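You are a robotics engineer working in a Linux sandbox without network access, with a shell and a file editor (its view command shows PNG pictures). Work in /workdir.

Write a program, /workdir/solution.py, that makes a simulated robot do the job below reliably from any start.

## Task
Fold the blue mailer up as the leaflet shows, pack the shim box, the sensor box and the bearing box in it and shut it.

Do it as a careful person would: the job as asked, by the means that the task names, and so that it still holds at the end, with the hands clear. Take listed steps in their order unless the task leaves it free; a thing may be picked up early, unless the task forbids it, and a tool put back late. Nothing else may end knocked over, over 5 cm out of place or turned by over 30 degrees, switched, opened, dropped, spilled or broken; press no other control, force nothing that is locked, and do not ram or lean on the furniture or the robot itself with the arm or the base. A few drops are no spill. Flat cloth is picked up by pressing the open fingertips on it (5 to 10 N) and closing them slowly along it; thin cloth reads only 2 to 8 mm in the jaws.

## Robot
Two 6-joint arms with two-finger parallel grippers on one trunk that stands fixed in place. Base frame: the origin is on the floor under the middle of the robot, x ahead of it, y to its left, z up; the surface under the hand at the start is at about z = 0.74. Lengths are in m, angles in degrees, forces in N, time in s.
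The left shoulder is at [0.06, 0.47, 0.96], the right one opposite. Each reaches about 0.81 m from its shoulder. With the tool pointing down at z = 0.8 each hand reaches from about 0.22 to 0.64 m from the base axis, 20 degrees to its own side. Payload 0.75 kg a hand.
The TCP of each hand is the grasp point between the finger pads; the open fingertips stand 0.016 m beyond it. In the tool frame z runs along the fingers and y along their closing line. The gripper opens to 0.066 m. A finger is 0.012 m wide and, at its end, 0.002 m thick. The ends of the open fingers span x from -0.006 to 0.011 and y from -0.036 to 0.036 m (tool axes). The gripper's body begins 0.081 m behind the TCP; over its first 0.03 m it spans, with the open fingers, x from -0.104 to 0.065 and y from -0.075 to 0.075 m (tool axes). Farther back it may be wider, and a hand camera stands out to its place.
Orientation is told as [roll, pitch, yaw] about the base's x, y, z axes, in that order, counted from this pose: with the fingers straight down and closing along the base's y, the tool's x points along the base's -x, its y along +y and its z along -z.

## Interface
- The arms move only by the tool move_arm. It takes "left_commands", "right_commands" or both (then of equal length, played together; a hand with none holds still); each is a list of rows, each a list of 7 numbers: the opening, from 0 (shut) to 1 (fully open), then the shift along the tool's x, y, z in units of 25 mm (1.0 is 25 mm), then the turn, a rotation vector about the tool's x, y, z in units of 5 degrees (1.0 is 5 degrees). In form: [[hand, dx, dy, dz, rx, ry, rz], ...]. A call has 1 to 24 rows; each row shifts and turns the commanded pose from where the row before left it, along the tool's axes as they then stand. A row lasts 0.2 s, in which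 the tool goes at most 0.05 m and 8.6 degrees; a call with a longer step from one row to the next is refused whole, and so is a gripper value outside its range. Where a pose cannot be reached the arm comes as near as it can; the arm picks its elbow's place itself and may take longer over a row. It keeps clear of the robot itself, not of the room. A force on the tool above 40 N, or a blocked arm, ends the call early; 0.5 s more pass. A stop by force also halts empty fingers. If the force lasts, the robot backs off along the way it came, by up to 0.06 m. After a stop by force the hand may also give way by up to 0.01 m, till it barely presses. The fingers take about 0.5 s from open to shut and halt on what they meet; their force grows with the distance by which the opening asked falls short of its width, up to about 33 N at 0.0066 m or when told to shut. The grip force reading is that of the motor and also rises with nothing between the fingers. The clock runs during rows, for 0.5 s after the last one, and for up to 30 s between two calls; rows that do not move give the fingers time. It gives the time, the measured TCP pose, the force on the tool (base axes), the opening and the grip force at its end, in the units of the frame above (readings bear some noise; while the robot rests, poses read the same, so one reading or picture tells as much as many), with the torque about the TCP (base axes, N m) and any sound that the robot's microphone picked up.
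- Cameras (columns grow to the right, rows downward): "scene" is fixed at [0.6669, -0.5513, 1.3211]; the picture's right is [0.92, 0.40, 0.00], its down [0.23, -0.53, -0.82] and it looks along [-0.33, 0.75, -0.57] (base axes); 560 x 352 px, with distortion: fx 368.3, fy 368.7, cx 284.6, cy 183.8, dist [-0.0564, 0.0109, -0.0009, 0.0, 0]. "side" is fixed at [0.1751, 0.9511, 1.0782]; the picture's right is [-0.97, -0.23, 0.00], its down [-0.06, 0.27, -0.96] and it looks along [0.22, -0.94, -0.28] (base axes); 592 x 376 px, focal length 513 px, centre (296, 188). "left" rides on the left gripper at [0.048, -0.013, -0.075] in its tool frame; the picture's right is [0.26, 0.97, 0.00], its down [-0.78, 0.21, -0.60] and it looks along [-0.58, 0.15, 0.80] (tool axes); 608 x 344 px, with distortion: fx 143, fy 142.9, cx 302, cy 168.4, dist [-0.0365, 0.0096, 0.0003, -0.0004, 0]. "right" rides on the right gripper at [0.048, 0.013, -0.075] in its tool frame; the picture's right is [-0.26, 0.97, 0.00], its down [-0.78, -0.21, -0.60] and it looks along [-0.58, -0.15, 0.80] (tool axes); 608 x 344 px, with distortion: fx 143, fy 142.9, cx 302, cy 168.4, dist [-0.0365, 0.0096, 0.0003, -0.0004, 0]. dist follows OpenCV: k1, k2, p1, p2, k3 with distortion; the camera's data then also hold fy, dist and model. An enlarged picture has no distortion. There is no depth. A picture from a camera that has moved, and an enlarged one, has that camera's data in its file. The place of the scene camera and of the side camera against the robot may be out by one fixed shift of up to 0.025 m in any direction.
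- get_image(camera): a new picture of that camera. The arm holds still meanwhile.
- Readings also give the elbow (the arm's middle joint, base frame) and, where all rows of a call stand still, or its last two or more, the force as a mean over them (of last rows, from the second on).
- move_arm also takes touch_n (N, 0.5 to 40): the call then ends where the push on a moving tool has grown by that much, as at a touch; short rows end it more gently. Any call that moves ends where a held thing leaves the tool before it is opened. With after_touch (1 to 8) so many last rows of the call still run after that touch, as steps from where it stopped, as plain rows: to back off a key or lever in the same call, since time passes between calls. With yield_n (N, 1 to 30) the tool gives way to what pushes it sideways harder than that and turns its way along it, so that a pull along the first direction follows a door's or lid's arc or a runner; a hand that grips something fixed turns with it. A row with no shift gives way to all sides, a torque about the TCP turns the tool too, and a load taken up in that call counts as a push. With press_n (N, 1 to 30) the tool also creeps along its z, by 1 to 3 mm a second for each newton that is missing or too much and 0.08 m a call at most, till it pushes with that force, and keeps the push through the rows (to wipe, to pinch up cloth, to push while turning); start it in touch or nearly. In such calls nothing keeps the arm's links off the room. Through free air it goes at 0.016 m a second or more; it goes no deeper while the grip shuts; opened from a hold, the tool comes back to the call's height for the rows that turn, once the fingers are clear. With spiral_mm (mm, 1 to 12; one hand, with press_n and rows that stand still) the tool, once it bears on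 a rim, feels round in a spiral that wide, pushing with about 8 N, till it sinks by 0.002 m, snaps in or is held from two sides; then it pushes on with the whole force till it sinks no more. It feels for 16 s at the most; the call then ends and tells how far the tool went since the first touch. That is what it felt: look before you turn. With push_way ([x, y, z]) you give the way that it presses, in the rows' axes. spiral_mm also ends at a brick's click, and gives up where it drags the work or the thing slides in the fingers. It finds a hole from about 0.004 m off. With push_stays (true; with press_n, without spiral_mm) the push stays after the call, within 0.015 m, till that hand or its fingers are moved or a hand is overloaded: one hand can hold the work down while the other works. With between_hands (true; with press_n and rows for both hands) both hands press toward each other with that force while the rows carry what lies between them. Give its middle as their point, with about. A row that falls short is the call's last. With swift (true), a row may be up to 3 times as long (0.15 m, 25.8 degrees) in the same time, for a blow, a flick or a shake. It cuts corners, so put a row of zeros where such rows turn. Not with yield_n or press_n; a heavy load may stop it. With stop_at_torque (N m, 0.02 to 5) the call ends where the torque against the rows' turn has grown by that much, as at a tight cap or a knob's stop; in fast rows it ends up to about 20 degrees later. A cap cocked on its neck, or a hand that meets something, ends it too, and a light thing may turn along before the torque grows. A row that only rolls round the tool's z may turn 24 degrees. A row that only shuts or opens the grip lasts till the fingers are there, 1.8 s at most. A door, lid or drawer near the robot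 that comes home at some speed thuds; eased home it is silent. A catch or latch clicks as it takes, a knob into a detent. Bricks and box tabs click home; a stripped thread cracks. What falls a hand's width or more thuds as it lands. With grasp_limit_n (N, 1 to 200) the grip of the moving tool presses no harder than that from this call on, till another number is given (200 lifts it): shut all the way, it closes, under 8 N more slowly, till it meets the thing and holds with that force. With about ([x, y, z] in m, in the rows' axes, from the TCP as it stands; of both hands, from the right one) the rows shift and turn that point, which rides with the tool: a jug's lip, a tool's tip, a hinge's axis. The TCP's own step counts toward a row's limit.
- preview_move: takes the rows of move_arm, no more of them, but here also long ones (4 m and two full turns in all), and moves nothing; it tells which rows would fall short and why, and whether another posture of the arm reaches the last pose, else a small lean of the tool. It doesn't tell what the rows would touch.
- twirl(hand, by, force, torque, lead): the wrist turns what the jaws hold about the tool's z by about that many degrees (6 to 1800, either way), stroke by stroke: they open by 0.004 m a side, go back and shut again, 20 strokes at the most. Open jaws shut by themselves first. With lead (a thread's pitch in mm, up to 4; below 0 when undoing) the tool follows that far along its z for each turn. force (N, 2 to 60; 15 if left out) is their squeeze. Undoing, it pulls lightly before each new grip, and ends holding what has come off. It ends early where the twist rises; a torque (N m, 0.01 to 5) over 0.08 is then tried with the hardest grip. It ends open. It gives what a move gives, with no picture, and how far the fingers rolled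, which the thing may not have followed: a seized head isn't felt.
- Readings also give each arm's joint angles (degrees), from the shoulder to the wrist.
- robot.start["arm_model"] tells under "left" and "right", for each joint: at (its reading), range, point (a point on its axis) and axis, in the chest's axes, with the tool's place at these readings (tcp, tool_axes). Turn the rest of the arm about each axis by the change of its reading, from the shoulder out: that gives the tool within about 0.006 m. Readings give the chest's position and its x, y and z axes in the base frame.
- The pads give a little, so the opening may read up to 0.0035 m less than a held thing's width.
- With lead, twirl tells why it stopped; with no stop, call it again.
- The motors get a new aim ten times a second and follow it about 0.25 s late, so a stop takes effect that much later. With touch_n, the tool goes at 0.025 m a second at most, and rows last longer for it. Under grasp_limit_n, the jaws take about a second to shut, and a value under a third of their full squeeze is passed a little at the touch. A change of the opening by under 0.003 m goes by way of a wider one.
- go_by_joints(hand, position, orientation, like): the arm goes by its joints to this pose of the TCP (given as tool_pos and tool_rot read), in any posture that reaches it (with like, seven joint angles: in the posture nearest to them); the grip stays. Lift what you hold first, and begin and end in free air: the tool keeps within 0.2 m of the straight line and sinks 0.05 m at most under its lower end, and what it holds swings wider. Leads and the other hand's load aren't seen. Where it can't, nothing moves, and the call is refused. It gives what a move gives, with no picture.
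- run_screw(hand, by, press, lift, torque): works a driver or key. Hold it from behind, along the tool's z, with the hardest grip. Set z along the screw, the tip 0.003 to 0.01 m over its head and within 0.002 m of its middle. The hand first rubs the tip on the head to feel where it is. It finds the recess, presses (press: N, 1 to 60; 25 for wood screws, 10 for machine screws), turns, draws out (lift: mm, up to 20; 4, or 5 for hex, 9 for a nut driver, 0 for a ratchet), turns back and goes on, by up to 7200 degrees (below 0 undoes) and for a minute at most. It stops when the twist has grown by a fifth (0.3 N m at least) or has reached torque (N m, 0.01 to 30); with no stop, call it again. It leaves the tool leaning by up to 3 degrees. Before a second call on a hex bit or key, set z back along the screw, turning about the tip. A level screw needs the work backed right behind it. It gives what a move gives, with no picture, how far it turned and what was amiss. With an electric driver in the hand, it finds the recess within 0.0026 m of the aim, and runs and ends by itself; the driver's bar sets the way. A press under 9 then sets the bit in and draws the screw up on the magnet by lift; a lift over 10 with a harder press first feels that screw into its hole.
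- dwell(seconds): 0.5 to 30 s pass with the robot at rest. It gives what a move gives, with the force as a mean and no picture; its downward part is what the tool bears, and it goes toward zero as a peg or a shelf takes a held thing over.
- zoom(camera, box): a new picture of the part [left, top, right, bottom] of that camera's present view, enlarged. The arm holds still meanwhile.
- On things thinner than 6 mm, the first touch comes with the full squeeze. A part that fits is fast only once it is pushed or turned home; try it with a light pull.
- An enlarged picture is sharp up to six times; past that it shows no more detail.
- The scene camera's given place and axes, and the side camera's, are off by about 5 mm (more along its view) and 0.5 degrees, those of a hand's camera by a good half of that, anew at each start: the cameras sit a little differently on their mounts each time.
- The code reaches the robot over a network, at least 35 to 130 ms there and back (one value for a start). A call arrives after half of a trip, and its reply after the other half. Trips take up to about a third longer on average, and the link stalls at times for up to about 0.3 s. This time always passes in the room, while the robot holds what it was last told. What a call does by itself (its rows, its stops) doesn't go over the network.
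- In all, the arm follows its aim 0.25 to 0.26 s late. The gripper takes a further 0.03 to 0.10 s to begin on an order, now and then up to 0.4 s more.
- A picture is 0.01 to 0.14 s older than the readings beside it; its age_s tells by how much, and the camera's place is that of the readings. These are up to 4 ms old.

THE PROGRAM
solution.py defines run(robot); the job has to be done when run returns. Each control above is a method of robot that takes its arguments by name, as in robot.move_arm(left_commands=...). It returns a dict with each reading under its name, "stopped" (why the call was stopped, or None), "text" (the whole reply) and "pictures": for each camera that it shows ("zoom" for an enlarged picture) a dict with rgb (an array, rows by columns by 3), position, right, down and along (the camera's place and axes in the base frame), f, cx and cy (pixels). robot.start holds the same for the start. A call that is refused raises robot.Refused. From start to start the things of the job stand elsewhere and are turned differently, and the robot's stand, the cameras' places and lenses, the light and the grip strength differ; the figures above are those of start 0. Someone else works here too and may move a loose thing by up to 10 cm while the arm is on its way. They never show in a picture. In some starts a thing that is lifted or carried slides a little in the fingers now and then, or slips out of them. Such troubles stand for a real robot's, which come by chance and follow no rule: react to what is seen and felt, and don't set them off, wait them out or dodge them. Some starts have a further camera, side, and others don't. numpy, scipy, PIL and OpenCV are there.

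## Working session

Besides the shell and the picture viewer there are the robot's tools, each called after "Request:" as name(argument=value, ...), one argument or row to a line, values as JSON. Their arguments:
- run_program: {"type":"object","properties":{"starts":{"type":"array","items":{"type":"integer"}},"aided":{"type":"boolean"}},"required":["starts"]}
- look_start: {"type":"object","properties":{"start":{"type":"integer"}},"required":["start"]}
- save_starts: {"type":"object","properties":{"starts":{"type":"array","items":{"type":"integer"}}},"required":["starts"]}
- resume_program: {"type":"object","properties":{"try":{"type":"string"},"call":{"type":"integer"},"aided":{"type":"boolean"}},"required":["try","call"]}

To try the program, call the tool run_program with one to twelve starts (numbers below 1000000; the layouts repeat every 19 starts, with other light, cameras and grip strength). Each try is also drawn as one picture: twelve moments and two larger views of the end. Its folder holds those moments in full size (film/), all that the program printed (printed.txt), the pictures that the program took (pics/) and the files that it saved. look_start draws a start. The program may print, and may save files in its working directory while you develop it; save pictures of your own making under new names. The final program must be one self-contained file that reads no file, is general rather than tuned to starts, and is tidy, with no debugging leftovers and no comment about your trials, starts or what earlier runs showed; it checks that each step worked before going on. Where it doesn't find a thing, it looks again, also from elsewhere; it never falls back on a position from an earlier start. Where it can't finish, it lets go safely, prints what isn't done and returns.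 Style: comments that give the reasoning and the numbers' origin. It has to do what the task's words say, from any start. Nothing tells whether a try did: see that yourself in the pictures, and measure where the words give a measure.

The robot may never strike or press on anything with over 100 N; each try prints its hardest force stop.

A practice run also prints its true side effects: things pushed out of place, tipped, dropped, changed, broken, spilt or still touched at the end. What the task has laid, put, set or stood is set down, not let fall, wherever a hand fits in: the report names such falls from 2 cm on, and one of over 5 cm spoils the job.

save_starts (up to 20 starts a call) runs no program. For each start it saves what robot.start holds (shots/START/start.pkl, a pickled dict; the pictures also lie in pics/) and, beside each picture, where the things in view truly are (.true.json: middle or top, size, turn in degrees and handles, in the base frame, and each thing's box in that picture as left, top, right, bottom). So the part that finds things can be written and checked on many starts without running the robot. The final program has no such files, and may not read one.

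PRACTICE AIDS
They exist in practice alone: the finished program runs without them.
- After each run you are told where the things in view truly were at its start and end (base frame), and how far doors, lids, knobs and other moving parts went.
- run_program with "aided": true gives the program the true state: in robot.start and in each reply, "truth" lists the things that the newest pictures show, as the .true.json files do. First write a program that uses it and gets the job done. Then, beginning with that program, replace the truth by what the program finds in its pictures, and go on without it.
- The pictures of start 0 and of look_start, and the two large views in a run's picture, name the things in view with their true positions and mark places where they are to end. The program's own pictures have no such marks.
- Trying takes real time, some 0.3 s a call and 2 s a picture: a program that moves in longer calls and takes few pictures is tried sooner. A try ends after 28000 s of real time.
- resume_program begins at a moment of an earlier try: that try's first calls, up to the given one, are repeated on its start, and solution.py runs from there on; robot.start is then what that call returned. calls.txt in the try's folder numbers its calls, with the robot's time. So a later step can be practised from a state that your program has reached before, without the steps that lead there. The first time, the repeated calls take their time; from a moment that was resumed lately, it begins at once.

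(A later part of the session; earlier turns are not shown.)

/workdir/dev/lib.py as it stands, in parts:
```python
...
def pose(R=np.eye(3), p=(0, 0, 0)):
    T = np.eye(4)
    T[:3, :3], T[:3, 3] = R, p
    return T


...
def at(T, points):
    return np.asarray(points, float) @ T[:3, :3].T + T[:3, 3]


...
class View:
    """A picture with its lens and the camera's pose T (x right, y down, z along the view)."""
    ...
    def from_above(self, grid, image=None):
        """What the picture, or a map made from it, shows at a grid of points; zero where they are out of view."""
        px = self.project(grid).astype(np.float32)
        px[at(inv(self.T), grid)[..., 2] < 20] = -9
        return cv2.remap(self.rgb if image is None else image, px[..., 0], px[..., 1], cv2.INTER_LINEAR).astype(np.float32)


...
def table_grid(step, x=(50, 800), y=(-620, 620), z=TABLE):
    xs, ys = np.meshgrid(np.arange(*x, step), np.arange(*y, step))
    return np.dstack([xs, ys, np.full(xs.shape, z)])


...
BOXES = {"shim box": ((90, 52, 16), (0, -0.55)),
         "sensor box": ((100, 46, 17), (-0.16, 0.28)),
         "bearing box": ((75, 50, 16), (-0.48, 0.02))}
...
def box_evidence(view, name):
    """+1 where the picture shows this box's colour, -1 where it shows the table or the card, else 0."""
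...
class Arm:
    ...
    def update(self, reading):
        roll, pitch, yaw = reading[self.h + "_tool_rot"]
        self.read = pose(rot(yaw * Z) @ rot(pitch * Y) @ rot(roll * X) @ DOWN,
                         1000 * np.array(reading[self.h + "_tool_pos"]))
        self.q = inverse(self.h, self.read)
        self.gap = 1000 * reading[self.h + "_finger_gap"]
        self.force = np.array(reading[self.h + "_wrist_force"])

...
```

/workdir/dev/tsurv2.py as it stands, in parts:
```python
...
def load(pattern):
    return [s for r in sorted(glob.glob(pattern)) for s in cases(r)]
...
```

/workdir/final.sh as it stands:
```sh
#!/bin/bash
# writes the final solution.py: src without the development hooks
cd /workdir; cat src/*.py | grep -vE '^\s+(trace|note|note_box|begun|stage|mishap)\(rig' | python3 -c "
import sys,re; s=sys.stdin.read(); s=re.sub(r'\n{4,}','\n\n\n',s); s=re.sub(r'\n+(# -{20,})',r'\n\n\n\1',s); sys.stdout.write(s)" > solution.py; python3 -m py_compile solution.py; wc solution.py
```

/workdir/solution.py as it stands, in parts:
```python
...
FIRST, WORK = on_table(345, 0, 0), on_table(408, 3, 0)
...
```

Request:
run_program(
  starts=[35,36,37,39,50],
  aided=true,
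)

```text
start 35: the program ran to its end; ended at 106 s after 80 calls; force stops 0; side effects: none; picture: runs/082_start35/film.png
truly, at the start (base frame, m): blue mailer middle [0.25, 0.0, 0.741], turned -94.0 degrees; shim box middle [0.283, 0.337, 0.748], turned 78.0 degrees; blue mailer inside top [0.254, -0.001, 0.743], turned -94.0 degrees; sensor box middle [0.451, 0.325, 0.748], turned -135.0 degrees; bearing box middle [0.303, -0.337, 0.748], turned 179.0 degrees; blue mailer right back ear middle [0.334, -0.121, 0.741], turned to 0.0 degrees (shut 90.0, open 0.0); blue mailer back wall middle [0.343, -0.006, 0.741], turned to -0.0 degrees (shut 90.0, open 0.0); blue mailer right lid wing middle [0.427, -0.121, 0.741], turned to 0.0 degrees (shut 90.0, open 0.0); blue mailer right outer wall middle [0.242, -0.13, 0.741], turned to -0.0 degrees (shut 90.0, open 0.0); blue mailer lid middle [0.434, -0.012, 0.741], turned to -0.0 degrees (shut 90.0, open 0.0); blue mailer right wall top middle [0.239, -0.17, 0.741], turned to 0.0 degrees (shut 90.0, open 0.0); blue mailer right inner wall middle [0.236, -0.209, 0.741], turned to 0.0 degrees (shut 90.0, open 0.0); blue mailer right front ear middle [0.151, -0.109, 0.741], turned to -0.0 degrees (shut 90.0, open 0.0); blue mailer tuck flap middle [0.522, -0.018, 0.741], turned to -0.0 degrees (shut 90.0, open 0.0); blue mailer left back ear middle [0.349, 0.109, 0.741], turned to 0.0 degrees (shut 90.0, open 0.0); blue mailer left inner wall middle [0.264, 0.208, 0.741], turned to 0.0 degrees (shut 90.0, open 0.0)
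truly, at the end (base frame, m): blue mailer middle [0.25, 0.0, 0.741], turned -94.0 degrees; shim box middle [0.277, 0.382, 0.748], turned -180.0 degrees; blue mailer inside top [0.254, -0.001, 0.743], turned -94.0 degrees; sensor box middle [0.457, 0.444, 0.748], turned -180.0 degrees; bearing box middle [0.314, -0.375, 0.748], turned -179.0 degrees; blue mailer left inner wall middle [0.264, 0.208, 0.741], turned to 0.0 degrees (shut 90.0, open 0.0); blue mailer right inner wall middle [0.236, -0.209, 0.741], turned to 0.0 degrees (shut 90.0, open 0.0); blue mailer right wall top middle [0.239, -0.17, 0.741], turned to 0.0 degrees (shut 90.0, open 0.0); blue mailer left wall top middle [0.261, 0.169, 0.741], turned to 0.0 degrees (shut 90.0, open 0.0); blue mailer right outer wall middle [0.242, -0.13, 0.741], turned to -0.0 degrees (shut 90.0, open 0.0); blue mailer right back ear middle [0.334, -0.121, 0.741], turned to 0.0 degrees (shut 90.0, open 0.0); blue mailer left outer wall middle [0.258, 0.129, 0.741], turned to -0.0 degrees (shut 90.0, open 0.0); blue mailer left back ear middle [0.349, 0.109, 0.741], turned to 0.0 degrees (shut 90.0, open 0.0); blue mailer right lid wing middle [0.427, -0.121, 0.741], turned to 0.0 degrees (shut 90.0, open 0.0); blue mailer left front ear middle [0.166, 0.12, 0.741], turned to -0.0 degrees (shut 90.0, open 0.0); blue mailer right front ear middle [0.151, -0.109, 0.741], turned to -0.0 degrees (shut 90.0, open 0.0)
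truly, parts that move: blue mailer right back ear turns from 90 (shut) to 0 (open) degrees: 0 at the start, 0 to 0 on the way, 0 at the end; blue mailer back wall turns from 90 (shut) to 0 (open) degrees: -0 at the start, -0 to -0 on the way, -0 at the end; blue mailer right lid wing turns from 90 (shut) to 0 (open) degrees: 0 at the start, 0 to 0 on the way, 0 at the end; blue mailer right outer wall turns from 90 (shut) to 0 (open) degrees: -0 at the start, -0 to -0 on the way, -0 at the end; blue mailer lid turns from 90 (shut) to 0 (open) degrees: -0 at the start, -0 to -0 on the way, -0 at the end; blue mailer right wall top turns from 90 (shut) to 0 (open) degrees: 0 at the start, 0 to 0 on the way, 0 at the end; blue mailer right inner wall turns from 90 (shut) to 0 (open) degrees: 0 at the start, 0 to 0 on the way, 0 at the end; blue mailer right front ear turns from 90 (shut) to 0 (open) degrees: -0 at the start, -0 to -0 on the way, -0 at the end

start 36: the program ran to its end; ended at 108 s after 82 calls; force stops 0; side effects: none; picture: runs/082_start36/film.png
truly, at the start (base frame, m): blue mailer middle [0.325, 0.024, 0.741], turned -119.0 degrees; shim box middle [0.375, 0.316, 0.748], turned 27.0 degrees; blue mailer inside top [0.329, 0.022, 0.743], turned -119.0 degrees; sensor box middle [0.57, 0.266, 0.748], turned 93.0 degrees; bearing box middle [0.338, -0.41, 0.748], turned 19.0 degrees; blue mailer right back ear middle [0.35, -0.121, 0.741], turned to 0.0 degrees (shut 90.0, open 0.0); blue mailer left wall top middle [0.407, 0.173, 0.741], turned to 0.0 degrees (shut 90.0, open 0.0); blue mailer left outer wall middle [0.387, 0.138, 0.741], turned to -0.0 degrees (shut 90.0, open 0.0); blue mailer left inner wall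 middle [0.425, 0.208, 0.741], turned to 0.0 degrees (shut 90.0, open 0.0); blue mailer left front ear middle [0.3, 0.169, 0.741], turned to -0.0 degrees (shut 90.0, open 0.0); blue mailer right outer wall middle [0.263, -0.09, 0.741], turned to -0.0 degrees (shut 90.0, open 0.0); blue mailer right wall top middle [0.244, -0.125, 0.741], turned to 0.0 degrees (shut 90.0, open 0.0); blue mailer right lid wing middle [0.434, -0.16, 0.741], turned to 0.0 degrees (shut 90.0, open 0.0); blue mailer back wall middle [0.407, -0.02, 0.741], turned to -0.0 degrees (shut 90.0, open 0.0); blue mailer right inner wall middle [0.225, -0.159, 0.741], turned to 0.0 degrees (shut 90.0, open 0.0); blue mailer left back ear middle [0.461, 0.082, 0.741], turned to 0.0 degrees (shut 90.0, open 0.0)
truly, at the end (base frame, m): blue mailer middle [0.325, 0.024, 0.741], turned -119.0 degrees; shim box middle [0.314, 0.376, 0.748], turned 0.0 degrees; blue mailer inside top [0.329, 0.022, 0.743], turned -119.0 degrees; sensor box middle [0.497, 0.436, 0.748], turned -179.0 degrees; bearing box middle [0.317, -0.402, 0.748], turned 0.0 degrees; blue mailer left front ear middle [0.3, 0.169, 0.741], turned to -0.0 degrees (shut 90.0, open 0.0); blue mailer left inner wall middle [0.425, 0.208, 0.741], turned to 0.0 degrees (shut 90.0, open 0.0); blue mailer left wall top middle [0.407, 0.173, 0.741], turned to 0.0 degrees (shut 90.0, open 0.0); blue mailer right inner wall middle [0.225, -0.159, 0.741], turned to 0.0 degrees (shut 90.0, open 0.0); blue mailer left outer wall middle [0.387, 0.138, 0.741], turned to -0.0 degrees (shut 90.0, open 0.0); blue mailer right lid wing middle [0.434, -0.16, 0.741], turned to 0.0 degrees (shut 90.0, open 0.0); blue mailer right back ear middle [0.35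, -0.121, 0.741], turned to 0.0 degrees (shut 90.0, open 0.0); blue mailer right wall top middle [0.244, -0.125, 0.741], turned to 0.0 degrees (shut 90.0, open 0.0); blue mailer right outer wall middle [0.263, -0.09, 0.741], turned to -0.0 degrees (shut 90.0, open 0.0); blue mailer front wall middle [0.244, 0.069, 0.741], turned to -0.0 degrees (shut 90.0, open 0.0); blue mailer left back ear middle [0.461, 0.082, 0.741], turned to 0.0 degrees (shut 90.0, open 0.0)
truly, parts that move: blue mailer right back ear turns from 90 (shut) to 0 (open) degrees: 0 at the start, 0 to 0 on the way, 0 at the end; blue mailer left wall top turns from 90 (shut) to 0 (open) degrees: 0 at the start, 0 to 0 on the way, 0 at the end; blue mailer left outer wall turns from 90 (shut) to 0 (open) degrees: -0 at the start, -0 to -0 on the way, -0 at the end; blue mailer left inner wall turns from 90 (shut) to 0 (open) degrees: 0 at the start, 0 to 0 on the way, 0 at the end; blue mailer left front ear turns from 90 (shut) to 0 (open) degrees: -0 at the start, -0 to -0 on the way, -0 at the end; blue mailer right outer wall turns from 90 (shut) to 0 (open) degrees: -0 at the start, -0 to -0 on the way, -0 at the end; blue mailer right wall top turns from 90 (shut) to 0 (open) degrees: 0 at the start, 0 to 0 on the way, 0 at the end; blue mailer right lid wing turns from 90 (shut) to 0 (open) degrees: 0 at the start, 0 to 0 on the way, 0 at the end

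start 37: the program ran to its end; ended at 107 s after 86 calls; force stops 0; side effects: none; picture: runs/082_start37/film.png
truly, at the start (base frame, m): blue mailer middle [0.314, -0.028, 0.741], turned -107.0 degrees; shim box middle [0.276, 0.217, 0.748], turned -167.0 degrees; blue mailer inside top [0.318, -0.029, 0.743], turned -107.0 degrees; sensor box middle [0.442, 0.291, 0.748], turned 47.0 degrees; bearing box middle [0.443, -0.356, 0.748], turned -94.0 degrees; blue mailer left wall top middle [0.363, 0.135, 0.741], turned to 0.0 degrees (shut 90.0, open 0.0); blue mailer left inner wall middle [0.374, 0.173, 0.741], turned to 0.0 degrees (shut 90.0, open 0.0); blue mailer left outer wall middle [0.351, 0.097, 0.741], turned to -0.0 degrees (shut 90.0, open 0.0); blue mailer left back ear middle [0.435, 0.057, 0.741], turned to 0.0 degrees (shut 90.0, open 0.0); blue mailer left front ear middle [0.259, 0.109, 0.741], turned to -0.0 degrees (shut 90.0, open 0.0); blue mailer left lid wing middle [0.522, 0.024, 0.741], turned to 0.0 degrees (shut 90.0, open 0.0); blue mailer back wall middle [0.404, -0.054, 0.741], turned to -0.0 degrees (shut 90.0, open 0.0); blue mailer right back ear middle [0.369, -0.164, 0.741], turned to 0.0 degrees (shut 90.0, open 0.0); blue mailer right outer wall middle [0.277, -0.152, 0.741], turned to -0.0 degrees (shut 90.0, open 0.0); blue mailer right wall top middle [0.266, -0.191, 0.741], turned to 0.0 degrees (shut 90.0, open 0.0); blue mailer front wall middle [0.225, -0.001, 0.741], turned to -0.0 degrees (shut 90.0, open 0.0)
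truly, at the end (base frame, m): blue mailer middle [0.314, -0.028, 0.741], turned -107.0 degrees; shim box middle [0.286, 0.378, 0.748], turned -179.0 degrees; blue mailer inside top [0.318, -0.029, 0.743], turned -107.0 degrees; sensor box middle [0.436, 0.437, 0.748], turned 0.0 degrees; bearing box middle [0.473, -0.437, 0.748], turned -180.0 degrees; blue mailer right inner wall middle [0.255, -0.228, 0.741], turned to 0.0 degrees (shut 90.0, open 0.0); blue mailer right wall top middle [0.266, -0.191, 0.741], turned to 0.0 degrees (shut 90.0, open 0.0); blue mailer left inner wall middle [0.374, 0.173, 0.741], turned to 0.0 degrees (shut 90.0, open 0.0); blue mailer right back ear middle [0.369, -0.164, 0.741], turned to 0.0 degrees (shut 90.0, open 0.0); blue mailer right outer wall middle [0.277, -0.152, 0.741], turned to -0.0 degrees (shut 90.0, open 0.0); blue mailer left wall top middle [0.363, 0.135, 0.741], turned to 0.0 degrees (shut 90.0, open 0.0); blue mailer right lid wing middle [0.46, -0.185, 0.741], turned to 0.0 degrees (shut 90.0, open 0.0); blue mailer left front ear middle [0.259, 0.109, 0.741], turned to -0.0 degrees (shut 90.0, open 0.0); blue mailer left outer wall middle [0.351, 0.097, 0.741], turned to -0.0 degrees (shut 90.0, open 0.0); blue mailer right front ear middle [0.194, -0.112, 0.741], turned to -0.0 degrees (shut 90.0, open 0.0); blue mailer back wall middle [0.404, -0.054, 0.741], turned to -0.0 degrees (shut 90.0, open 0.0)
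truly, parts that move: blue mailer left wall top turns from 90 (shut) to 0 (open) degrees: 0 at the start, 0 to 0 on the way, 0 at the end; blue mailer left inner wall turns from 90 (shut) to 0 (open) degrees: 0 at the start, 0 to 0 on the way, 0 at the end; blue mailer left outer wall turns from 90 (shut) to 0 (open) degrees: -0 at the start, -0 to -0 on the way, -0 at the end; blue mailer left back ear turns from 90 (shut) to 0 (open) degrees: 0 at the start, 0 to 0 on the way, 0 at the end; blue mailer left front ear turns from 90 (shut) to 0 (open) degrees: -0 at the start, -0 to -0 on the way, -0 at the end; blue mailer left lid wing turns from 90 (shut) to 0 (open) degrees: 0 at the start, 0 to 0 on the way, 0 at the end; blue mailer back wall turns from 90 (shut) to 0 (open) degrees: -0 at the start, -0 to -0 on the way, -0 at the end; blue mailer right back ear turns from 90 (shut) to 0 (open) degrees: 0 at the start, 0 to 0 on the way, 0 at the end

start 39: the program ran to its end; ended at 102 s after 79 calls; force stops 0; side effects: none; picture: runs/082_start39/film.png
truly, at the start (base frame, m): blue mailer middle [0.298, -0.024, 0.741], turned -61.0 degrees; shim box middle [0.337, 0.45, 0.748], turned 135.0 degrees; blue mailer inside top [0.301, -0.022, 0.743], turned -61.0 degrees; sensor box middle [0.496, 0.313, 0.748], turned 99.0 degrees; bearing box middle [0.226, -0.379, 0.748], turned 143.0 degrees; blue mailer right outer wall middle [0.36, -0.138, 0.741], turned to -0.0 degrees (shut 90.0, open 0.0); blue mailer right back ear middle [0.433, -0.081, 0.741], turned to 0.0 degrees (shut 90.0, open 0.0); blue mailer right wall top middle [0.379, -0.173, 0.741], turned to 0.0 degrees (shut 90.0, open 0.0); blue mailer back wall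 middle [0.379, 0.021, 0.741], turned to -0.0 degrees (shut 90.0, open 0.0); blue mailer right front ear middle [0.272, -0.169, 0.741], turned to -0.0 degrees (shut 90.0, open 0.0); blue mailer front wall middle [0.216, -0.068, 0.741], turned to -0.0 degrees (shut 90.0, open 0.0); blue mailer left lid wing middle [0.407, 0.16, 0.741], turned to 0.0 degrees (shut 90.0, open 0.0); blue mailer right inner wall middle [0.398, -0.207, 0.741], turned to 0.0 degrees (shut 90.0, open 0.0); blue mailer left back ear middle [0.323, 0.121, 0.741], turned to 0.0 degrees (shut 90.0, open 0.0); blue mailer right lid wing middle [0.511, -0.032, 0.741], turned to 0.0 degrees (shut 90.0, open 0.0); blue mailer lid middle [0.46, 0.065, 0.741], turned to -0.0 degrees (shut 90.0, open 0.0)
truly, at the end (base frame, m): blue mailer middle [0.298, -0.024, 0.741], turned -61.0 degrees; shim box middle [0.349, 0.458, 0.748], turned -180.0 degrees; blue mailer inside top [0.301, -0.022, 0.743], turned -61.0 degrees; sensor box middle [0.501, 0.437, 0.748], turned -180.0 degrees; bearing box middle [0.286, -0.381, 0.748], turned 180.0 degrees; blue mailer right inner wall middle [0.398, -0.207, 0.741], turned to 0.0 degrees (shut 90.0, open 0.0); blue mailer right front ear middle [0.272, -0.169, 0.741], turned to -0.0 degrees (shut 90.0, open 0.0); blue mailer right wall top middle [0.379, -0.173, 0.741], turned to 0.0 degrees (shut 90.0, open 0.0); blue mailer left lid wing middle [0.407, 0.16, 0.741], turned to 0.0 degrees (shut 90.0, open 0.0); blue mailer right outer wall middle [0.36, -0.138, 0.741], turned to -0.0 degrees (shut 90.0, open 0.0); blue mailer left inner wall middle [0.198, 0.16, 0.741], turned to 0.0 degrees (shut 90.0, open 0.0); blue mailer left back ear middle [0.323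, 0.121, 0.741], turned to 0.0 degrees (shut 90.0, open 0.0); blue mailer left wall top middle [0.216, 0.125, 0.741], turned to 0.0 degrees (shut 90.0, open 0.0); blue mailer left outer wall middle [0.235, 0.09, 0.741], turned to -0.0 degrees (shut 90.0, open 0.0); blue mailer right back ear middle [0.433, -0.081, 0.741], turned to 0.0 degrees (shut 90.0, open 0.0); blue mailer front wall middle [0.216, -0.068, 0.741], turned to -0.0 degrees (shut 90.0, open 0.0)
truly, parts that move: blue mailer right outer wall turns from 90 (shut) to 0 (open) degrees: -0 at the start, -0 to -0 on the way, -0 at the end; blue mailer right back ear turns from 90 (shut) to 0 (open) degrees: 0 at the start, 0 to 0 on the way, 0 at the end; blue mailer right wall top turns from 90 (shut) to 0 (open) degrees: 0 at the start, 0 to 0 on the way, 0 at the end; blue mailer back wall turns from 90 (shut) to 0 (open) degrees: -0 at the start, -0 to -0 on the way, -0 at the end; blue mailer right front ear turns from 90 (shut) to 0 (open) degrees: -0 at the start, -0 to -0 on the way, -0 at the end; blue mailer front wall turns from 90 (shut) to 0 (open) degrees: -0 at the start, -0 to -0 on the way, -0 at the end; blue mailer left lid wing turns from 90 (shut) to 0 (open) degrees: 0 at the start, 0 to 0 on the way, 0 at the end; blue mailer right inner wall turns from 90 (shut) to 0 (open) degrees: 0 at the start, 0 to 0 on the way, 0 at the end

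start 50: the program ran to its end; ended at 105 s after 75 calls; force stops 0; side effects: none; picture: runs/082_start50/film.png
truly, at the start (base frame, m): blue mailer middle [0.238, 0.156, 0.741], turned -77.0 degrees; shim box middle [0.516, 0.374, 0.748], turned -112.0 degrees; blue mailer inside top [0.242, 0.157, 0.743], turned -77.0 degrees; sensor box middle [0.324, 0.417, 0.748], turned 104.0 degrees; bearing box middle [0.242, -0.336, 0.748], turned 69.0 degrees; blue mailer right wall top middle [0.276, -0.009, 0.741], turned to 0.0 degrees (shut 90.0, open 0.0); blue mailer right outer wall middle [0.267, 0.03, 0.741], turned to -0.0 degrees (shut 90.0, open 0.0); blue mailer right inner wall middle [0.284, -0.048, 0.741], turned to 0.0 degrees (shut 90.0, open 0.0); blue mailer right back ear middle [0.353, 0.064, 0.741], turned to 0.0 degrees (shut 90.0, open 0.0); blue mailer right front ear middle [0.174, 0.024, 0.741], turned to -0.0 degrees (shut 90.0, open 0.0); blue mailer back wall middle [0.329, 0.177, 0.741], turned to -0.0 degrees (shut 90.0, open 0.0); blue mailer right lid wing middle [0.442, 0.09, 0.741], turned to 0.0 degrees (shut 90.0, open 0.0); blue mailer front wall middle [0.148, 0.136, 0.741], turned to -0.0 degrees (shut 90.0, open 0.0); blue mailer left lid wing middle [0.394, 0.303, 0.741], turned to 0.0 degrees (shut 90.0, open 0.0); blue mailer lid middle [0.418, 0.197, 0.741], turned to -0.0 degrees (shut 90.0, open 0.0); blue mailer left back ear middle [0.302, 0.289, 0.741], turned to 0.0 degrees (shut 90.0, open 0.0)
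truly, at the end (base frame, m): blue mailer middle [0.238, 0.156, 0.741], turned -77.0 degrees; shim box middle [0.474, 0.439, 0.748], turned 180.0 degrees; blue mailer inside top [0.242, 0.157, 0.743], turned -77.0 degrees; sensor box middle [0.321, 0.44, 0.748], turned 180.0 degrees; bearing box middle [0.289, -0.381, 0.748], turned 0.0 degrees; blue mailer left back ear middle [0.302, 0.289, 0.741], turned to 0.0 degrees (shut 90.0, open 0.0); blue mailer left lid wing middle [0.394, 0.303, 0.741], turned to 0.0 degrees (shut 90.0, open 0.0); blue mailer left wall top middle [0.201, 0.322, 0.741], turned to 0.0 degrees (shut 90.0, open 0.0); blue mailer left outer wall middle [0.21, 0.283, 0.741], turned to -0.0 degrees (shut 90.0, open 0.0); blue mailer left inner wall middle [0.192, 0.36, 0.741], turned to 0.0 degrees (shut 90.0, open 0.0); blue mailer back wall middle [0.329, 0.177, 0.741], turned to -0.0 degrees (shut 90.0, open 0.0); blue mailer lid middle [0.418, 0.197, 0.741], turned to -0.0 degrees (shut 90.0, open 0.0); blue mailer left front ear middle [0.124, 0.249, 0.741], turned to -0.0 degrees (shut 90.0, open 0.0); blue mailer tuck flap middle [0.504, 0.216, 0.741], turned to -0.0 degrees (shut 90.0, open 0.0); blue mailer front wall middle [0.148, 0.136, 0.741], turned to -0.0 degrees (shut 90.0, open 0.0); blue mailer right back ear middle [0.353, 0.064, 0.741], turned to 0.0 degrees (shut 90.0, open 0.0)
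truly, parts that move: blue mailer right wall top turns from 90 (shut) to 0 (open) degrees: 0 at the start, 0 to 0 on the way, 0 at the end; blue mailer right outer wall turns from 90 (shut) to 0 (open) degrees: -0 at the start, -0 to -0 on the way, -0 at the end; blue mailer right inner wall turns from 90 (shut) to 0 (open) degrees: 0 at the start, 0 to 0 on the way, 0 at the end; blue mailer right back ear turns from 90 (shut) to 0 (open) degrees: 0 at the start, 0 to 0 on the way, 0 at the end; blue mailer right front ear turns from 90 (shut) to 0 (open) degrees: -0 at the start, -0 to -0 on the way, -0 at the end; blue mailer back wall turns from 90 (shut) to 0 (open) degrees: -0 at the start, -0 to -0 on the way, -0 at the end; blue mailer right lid wing turns from 90 (shut) to 0 (open) degrees: 0 at the start, 0 to 0 on the way, 0 at the end; blue mailer front wall turns from 90 (shut) to 0 (open) degrees: -0 at the start, -0 to -0 on the way, -0 at the end
```

```bash
cd /workdir; ./final.sh; grep -h -E "has_left.*True|picked gap (6|0)|MISHAP" runs/082_*/out.txt | cut -c1-100; grep -B1 -A4 "True" runs/082_start37/out.txt | cut -c1-90; cd dev; python3 - <<'E'
from lib import *
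import pickle,glob
def bare(view,name,box):
    length, width, height = BOXES[name][0]
    top = table_grid(2, (3 - length / 2, length / 2 - 3), (3 - width / 2, width / 2 - 3), height)
    b = np.uint8(view.from_above(at(box, top), box_evidence(view, name)) < -0.5)
    return cv2.morphologyEx(b, cv2.MORPH_OPEN, np.ones((3, 3))).mean()
for f in sorted(glob.glob('../runs/082_*/left.pkl')):
    for d,n,b,r in pickle.load(open(f,'rb')):
        v=View.__new__(View); v.__dict__.update(d)
        print(f[17:19],n[:4],r,' '.join('%.2f'%bare(v,n,b@pose(p=(*p,0))) for p in ((0,0),(0,6),(0,-6),(0,12),(0,-12),(20,0),(-20,0),(40,40))))
E
```

```text
 1878 13445 93092 solution.py
  has_left bearing box True
  picked gap 66.0 #37 t42 l[-105 359 219] e[2 -1 0] r[214 -280 28] e[0 1 0] M(314,-28,0 y-17 t0) B=0
  box #33 bear 0.80 (439,-356,84) err (-2 -0 -2)
  has_left bearing box True
  picked gap 66.0 #37 t42 l[-105 359 219] e[2 -1 0] r[214 -280 28] e[0 1 0] M(314,-28,0 y-
  box #40 bear 0.33 (471,-420,86) err (-1 -1 -0)
  box #42 bear 0.81 (470,-420,85) err (-2 -1 -1)
  has_left bearing box False
35 bear False 0.00 0.00 0.08 0.18 0.22 0.23 0.26 0.92
35 shim False 0.00 0.00 0.01 0.17 0.18 0.19 0.21 0.85
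35 sens False 0.00 0.00 0.00 0.20 0.20 0.17 0.17 0.88
36 bear False 0.00 0.00 0.09 0.18 0.23 0.23 0.26 0.91
36 shim False 0.00 0.00 0.08 0.17 0.21 0.19 0.21 0.85
36 sens False 0.00 0.00 0.06 0.20 0.23 0.17 0.18 0.78
37 bear True 0.94 0.91 0.97 0.88 1.00 0.87 1.00 0.21
37 bear False 0.00 0.00 0.09 0.14 0.23 0.23 0.26 0.89
37 sens False 0.00 0.00 0.10 0.20 0.25 0.17 0.19 0.83
37 shim False 0.00 0.00 0.09 0.15 0.22 0.17 0.20 0.85
39 shim False 0.00 0.00 0.07 0.13 0.21 0.19 0.19 0.84
39 bear False 0.00 0.00 0.09 0.14 0.23 0.21 0.26 0.29
39 sens False 0.00 0.00 0.00 0.20 0.20 0.17 0.16 0.78
50 sens False 0.00 0.00 0.01 0.16 0.21 0.16 0.17 0.87
50 shim False 0.00 0.00 0.00 0.13 0.17 0.17 0.19 0.83
50 bear False 0.00 0.00 0.00 0.18 0.09 0.26 0.23 0.92
```

View /workdir/runs/080_start58/film.png

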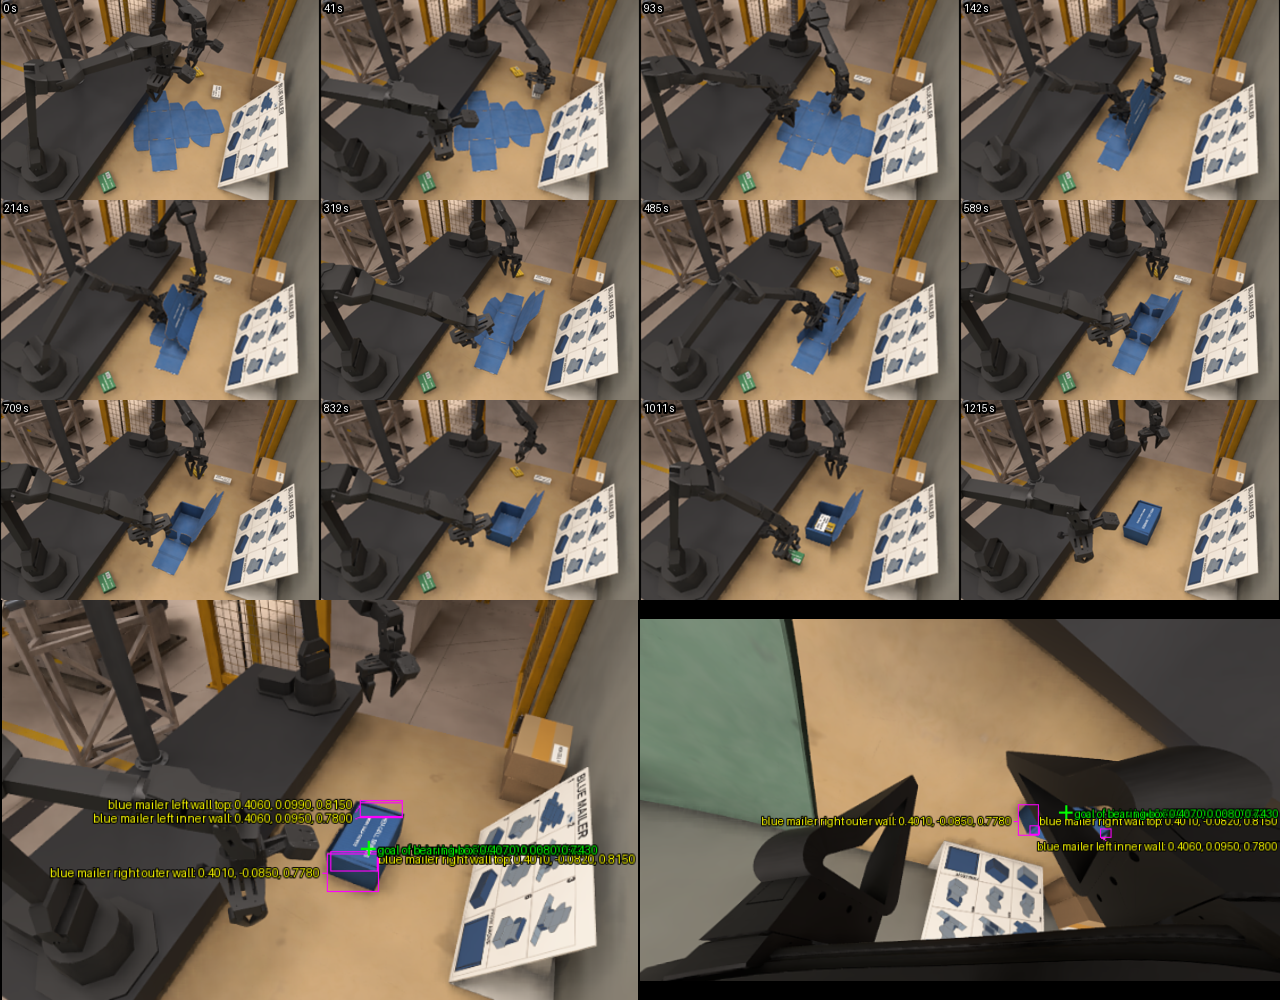

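```bash
cd /workdir
head -12 solution.py; grep -c "" solution.py
```

```text
"""Folds the blue mailer as its leaflet shows, packs the three boxes in it and shuts it.

The hands' cameras first measure the flat blank, which also calibrates both arms against it. From then on a
model of the card, its place and the angle of each crease, is fitted to their pictures after every step, and
a step is done again until the fit shows it done. The card springs back, so each crease is bent past its
angle and held there, while the other hand keeps the mailer down.
"""
import re

import cv2
import numpy as np
from scipy.ndimage import map_coordinates
1878
```

Request:
run_program(
  starts=[59,60,61,62,63,64,65,66,67,68,69,70],
  aided=false,
)

```text
start 59: the program ran to its end; ended at 984 s after 575 calls; force stops 0; side effects: none; picture: runs/083_start59/film.png
truly, at the start (base frame, m): blue mailer middle [0.242, 0.035, 0.741], turned -90.0 degrees; shim box middle [0.231, 0.36, 0.748], turned 98.0 degrees; blue mailer inside top [0.246, 0.035, 0.743], turned -90.0 degrees; sensor box middle [0.465, 0.265, 0.748], turned 146.0 degrees; bearing box middle [0.4, -0.411, 0.748], turned -59.0 degrees; blue mailer right outer wall middle [0.243, -0.095, 0.741], turned to -0.0 degrees (shut 90.0, open 0.0); blue mailer right back ear middle [0.334, -0.079, 0.741], turned to 0.0 degrees (shut 90.0, open 0.0); blue mailer right wall top middle [0.243, -0.135, 0.741], turned to 0.0 degrees (shut 90.0, open 0.0); blue mailer left back ear middle [0.332, 0.151, 0.741], turned to 0.0 degrees (shut 90.0, open 0.0); blue mailer right inner wall middle [0.244, -0.174, 0.741], turned to 0.0 degrees (shut 90.0, open 0.0); blue mailer left lid wing middle [0.425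, 0.146, 0.741], turned to 0.0 degrees (shut 90.0, open 0.0); blue mailer left wall top middle [0.24, 0.205, 0.741], turned to 0.0 degrees (shut 90.0, open 0.0); blue mailer left inner wall middle [0.24, 0.244, 0.741], turned to 0.0 degrees (shut 90.0, open 0.0); blue mailer back wall middle [0.335, 0.036, 0.741], turned to -0.0 degrees (shut 90.0, open 0.0); blue mailer right front ear middle [0.151, -0.081, 0.741], turned to -0.0 degrees (shut 90.0, open 0.0); blue mailer left outer wall middle [0.241, 0.165, 0.741], turned to -0.0 degrees (shut 90.0, open 0.0)
truly, at the end (base frame, m): blue mailer middle [0.41, 0.003, 0.741], turned -89.0 degrees; shim box middle [0.231, 0.36, 0.748], turned 98.0 degrees; blue mailer inside top [0.414, 0.003, 0.743], turned -89.0 degrees; sensor box middle [0.503, 0.44, 0.748], turned -180.0 degrees; bearing box middle [0.415, -0.44, 0.748], turned 0.0 degrees; blue mailer left wall top middle [0.407, 0.152, 0.793], turned to 25.7 degrees (shut 90.0, open 0.0); blue mailer left inner wall middle [0.408, 0.128, 0.822], turned to 67.9 degrees (shut 90.0, open 0.0); blue mailer right inner wall middle [0.414, -0.205, 0.75], turned to 0.1 degrees (shut 90.0, open 0.0); blue mailer right wall top middle [0.413, -0.166, 0.747], turned to 0.2 degrees (shut 90.0, open 0.0); blue mailer left front ear middle [0.361, 0.103, 0.782], turned to 65.2 degrees (shut 90.0, open 0.0); blue mailer left lid wing middle [0.496, 0.114, 0.864], turned to 0.4 degrees (shut 90.0, open 0.0); blue mailer left outer wall middle [0.408, 0.124, 0.766], turned to 41.7 degrees (shut 90.0, open 0.0); blue mailer right lid wing middle [0.499, -0.104, 0.864], turned to 1.1 degrees (shut 90.0, open 0.0); blue mailer right front ear middle [0.366, -0.082, 0.783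], turned to 102.2 degrees (shut 90.0, open 0.0); blue mailer right outer wall middle [0.412, -0.127, 0.744], turned to 4.0 degrees (shut 90.0, open 0.0); blue mailer left back ear middle [0.444, 0.093, 0.78], turned to 90.7 degrees (shut 90.0, open 0.0)
truly, parts that move: blue mailer right outer wall turns from 90 (shut) to 0 (open) degrees: -0 at the start, -1.2 to 17.4 on the way, 4 at the end; blue mailer right back ear turns from 90 (shut) to 0 (open) degrees: 0 at the start, -20.3 to 172 on the way, 101.8 at the end; blue mailer right wall top turns from 90 (shut) to 0 (open) degrees: 0 at the start, 0 to 0.2 on the way, 0.2 at the end; blue mailer left back ear turns from 90 (shut) to 0 (open) degrees: 0 at the start, -34.8 to 172 on the way, 90.7 at the end; blue mailer right inner wall turns from 90 (shut) to 0 (open) degrees: 0 at the start, 0 to 0.2 on the way, 0.1 at the end; blue mailer left lid wing turns from 90 (shut) to 0 (open) degrees: 0 at the start, -12.1 to 1 on the way, 0.4 at the end; blue mailer left wall top turns from 90 (shut) to 0 (open) degrees: 0 at the start, -1.2 to 48.3 on the way, 25.7 at the end; blue mailer left inner wall turns from 90 (shut) to 0 (open) degrees: 0 at the start, -0.1 to 121.7 on the way, 67.9 at the end
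Done: the back wall raised
Done: the back wall upright
Done: the front wall raised
Done: the front wall upright
On the way to the left ears in: the left hand cannot reach [586. 137. 846.]
Done: the left ears in
Done: the right ears in
On the way to the left wall latched: the left hand cannot reach [405. 146. 882.]
The mailer is not packed and shut: a move was stopped: out of reach. Only the steps named above are done.

start 60: the program ran to its end; ended at 1289 s after 741 calls; force stops 0; side effects: none; picture: runs/083_start60/film.png
truly, at the start (base frame, m): blue mailer middle [0.298, 0.039, 0.741], turned -104.0 degrees; shim box middle [0.271, 0.462, 0.748], turned -147.0 degrees; blue mailer inside top [0.301, 0.038, 0.743], turned -104.0 degrees; sensor box middle [0.504, 0.224, 0.748], turned -7.0 degrees; bearing box middle [0.38, -0.288, 0.748], turned 25.0 degrees; blue mailer right back ear middle [0.358, -0.095, 0.741], turned to 0.0 degrees (shut 90.0, open 0.0); blue mailer back wall middle [0.388, 0.016, 0.741], turned to -0.0 degrees (shut 90.0, open 0.0); blue mailer right outer wall middle [0.266, -0.087, 0.741], turned to -0.0 degrees (shut 90.0, open 0.0); blue mailer right wall top middle [0.256, -0.126, 0.741], turned to 0.0 degrees (shut 90.0, open 0.0); blue mailer right lid wing middle [0.449, -0.112, 0.741], turned to 0.0 degrees (shut 90.0, open 0.0); blue mailer lid middle [0.476, -0.006, 0.741], turned to -0.0 degrees (shut 90.0, open 0.0); blue mailer right inner wall middle [0.246, -0.164, 0.741], turned to 0.0 degrees (shut 90.0, open 0.0); blue mailer right front ear middle [0.18, -0.05, 0.741], turned to -0.0 degrees (shut 90.0, open 0.0); blue mailer front wall middle [0.208, 0.062, 0.741], turned to -0.0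 degrees (shut 90.0, open 0.0); blue mailer left back ear middle [0.415, 0.128, 0.741], turned to 0.0 degrees (shut 90.0, open 0.0); blue mailer tuck flap middle [0.561, -0.028, 0.741], turned to -0.0 degrees (shut 90.0, open 0.0)
truly, at the end (base frame, m): blue mailer middle [0.394, 0.009, 0.741], turned -92.0 degrees; shim box middle [0.399, 0.008, 0.751], turned -2.0 degrees; blue mailer inside top [0.398, 0.009, 0.743], turned -92.0 degrees; sensor box middle [0.388, 0.01, 0.767], turned 88.0 degrees; bearing box middle [0.387, 0.01, 0.784], turned 178.0 degrees; blue mailer left wall top middle [0.396, 0.1, 0.815], turned to 80.4 degrees (shut 90.0, open 0.0); blue mailer left front ear middle [0.361, 0.1, 0.779], turned to 89.9 degrees (shut 90.0, open 0.0); blue mailer right wall top middle [0.391, -0.081, 0.815], turned to 80.0 degrees (shut 90.0, open 0.0); blue mailer left outer wall middle [0.396, 0.103, 0.778], turned to 89.7 degrees (shut 90.0, open 0.0); blue mailer left inner wall middle [0.396, 0.096, 0.78], turned to 98.9 degrees (shut 90.0, open 0.0); blue mailer left lid wing middle [0.402, 0.086, 0.786], turned to 102.0 degrees (shut 90.0, open 0.0); blue mailer right front ear middle [0.356, -0.079, 0.779], turned to 89.9 degrees (shut 90.0, open 0.0); blue mailer left back ear middle [0.429, 0.099, 0.778], turned to 89.5 degrees (shut 90.0, open 0.0); blue mailer right outer wall middle [0.391, -0.084, 0.778], turned to 89.7 degrees (shut 90.0, open 0.0); blue mailer right inner wall middle [0.392, -0.077, 0.78], turned to 99.4 degrees (shut 90.0, open 0.0); blue mailer right lid wing middle [0.398, -0.067, 0.786], turned to 102.1 degrees (shut 90.0, open 0.0)
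truly, parts that move: blue mailer right back ear turns from 90 (shut) to 0 (open) degrees: 0 at the start, -15.5 to 172 on the way, 89.6 at the end; blue mailer back wall turns from 90 (shut) to 0 (open) degrees: -0 at the start, -0 to 148 on the way, 87.7 at the end; blue mailer right outer wall turns from 90 (shut) to 0 (open) degrees: -0 at the start, -0 to 91.4 on the way, 89.7 at the end; blue mailer right wall top turns from 90 (shut) to 0 (open) degrees: 0 at the start, -1.6 to 86.7 on the way, 80 at the end; blue mailer right lid wing turns from 90 (shut) to 0 (open) degrees: 0 at the start, 0 to 172 on the way, 102.1 at the end; blue mailer lid turns from 90 (shut) to 0 (open) degrees: -0 at the start, -30.3 to 94.8 on the way, 94.7 at the end; blue mailer right inner wall turns from 90 (shut) to 0 (open) degrees: 0 at the start, -0.9 to 109.2 on the way, 99.4 at the end; blue mailer right front ear turns from 90 (shut) to 0 (open) degrees: -0 at the start, -35.5 to 172 on the way, 89.9 at the end
Done: the back wall raised
Done: the back wall upright
Done: the front wall raised
Done: the front wall upright
Done: the left ears in
Done: the right ears in
Done: the left wall latched
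Done: the right wall latched
Done: the shim box packed
Done: the sensor box packed
Done: the bearing box packed
Done: the left lid wing folded
Done: the right lid wing folded
Done: the lid shut

start 61: the program ran to its end; ended at 1154 s after 639 calls; force stops 0; side effects: none; picture: runs/083_start61/film.png
truly, at the start (base frame, m): blue mailer middle [0.326, 0.052, 0.741], turned -102.0 degrees; shim box middle [0.288, 0.431, 0.748], turned 56.0 degrees; blue mailer inside top [0.33, 0.052, 0.743], turned -102.0 degrees; sensor box middle [0.512, 0.355, 0.748], turned 133.0 degrees; bearing box middle [0.477, -0.179, 0.748], turned 53.0 degrees; blue mailer right outer wall middle [0.3, -0.075, 0.741], turned to -0.0 degrees (shut 90.0, open 0.0); blue mailer right wall top middle [0.291, -0.114, 0.741], turned to 0.0 degrees (shut 90.0, open 0.0); blue mailer right front ear middle [0.213, -0.042, 0.741], turned to -0.0 degrees (shut 90.0, open 0.0); blue mailer right inner wall middle [0.283, -0.152, 0.741], turned to 0.0 degrees (shut 90.0, open 0.0); blue mailer right back ear middle [0.392, -0.079, 0.741], turned to 0.0 degrees (shut 90.0, open 0.0); blue mailer front wall middle [0.235, 0.071, 0.741], turned to -0.0 degrees (shut 90.0, open 0.0); blue mailer left inner wall middle [0.368, 0.257, 0.741], turned to 0.0 degrees (shut 90.0, open 0.0); blue mailer left wall top middle [0.36, 0.219, 0.741], turned to 0.0 degrees (shut 90.0, open 0.0); blue mailer left outer wall middle [0.352, 0.18, 0.741], turned to -0.0 degrees (shut 90.0, open 0.0); blue mailer back wall middle [0.417, 0.033, 0.741], turned to -0.0 degrees (shut 90.0, open 0.0); blue mailer left front ear middle [0.259, 0.184, 0.741], turned to -0.0 degrees (shut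 90.0, open 0.0)
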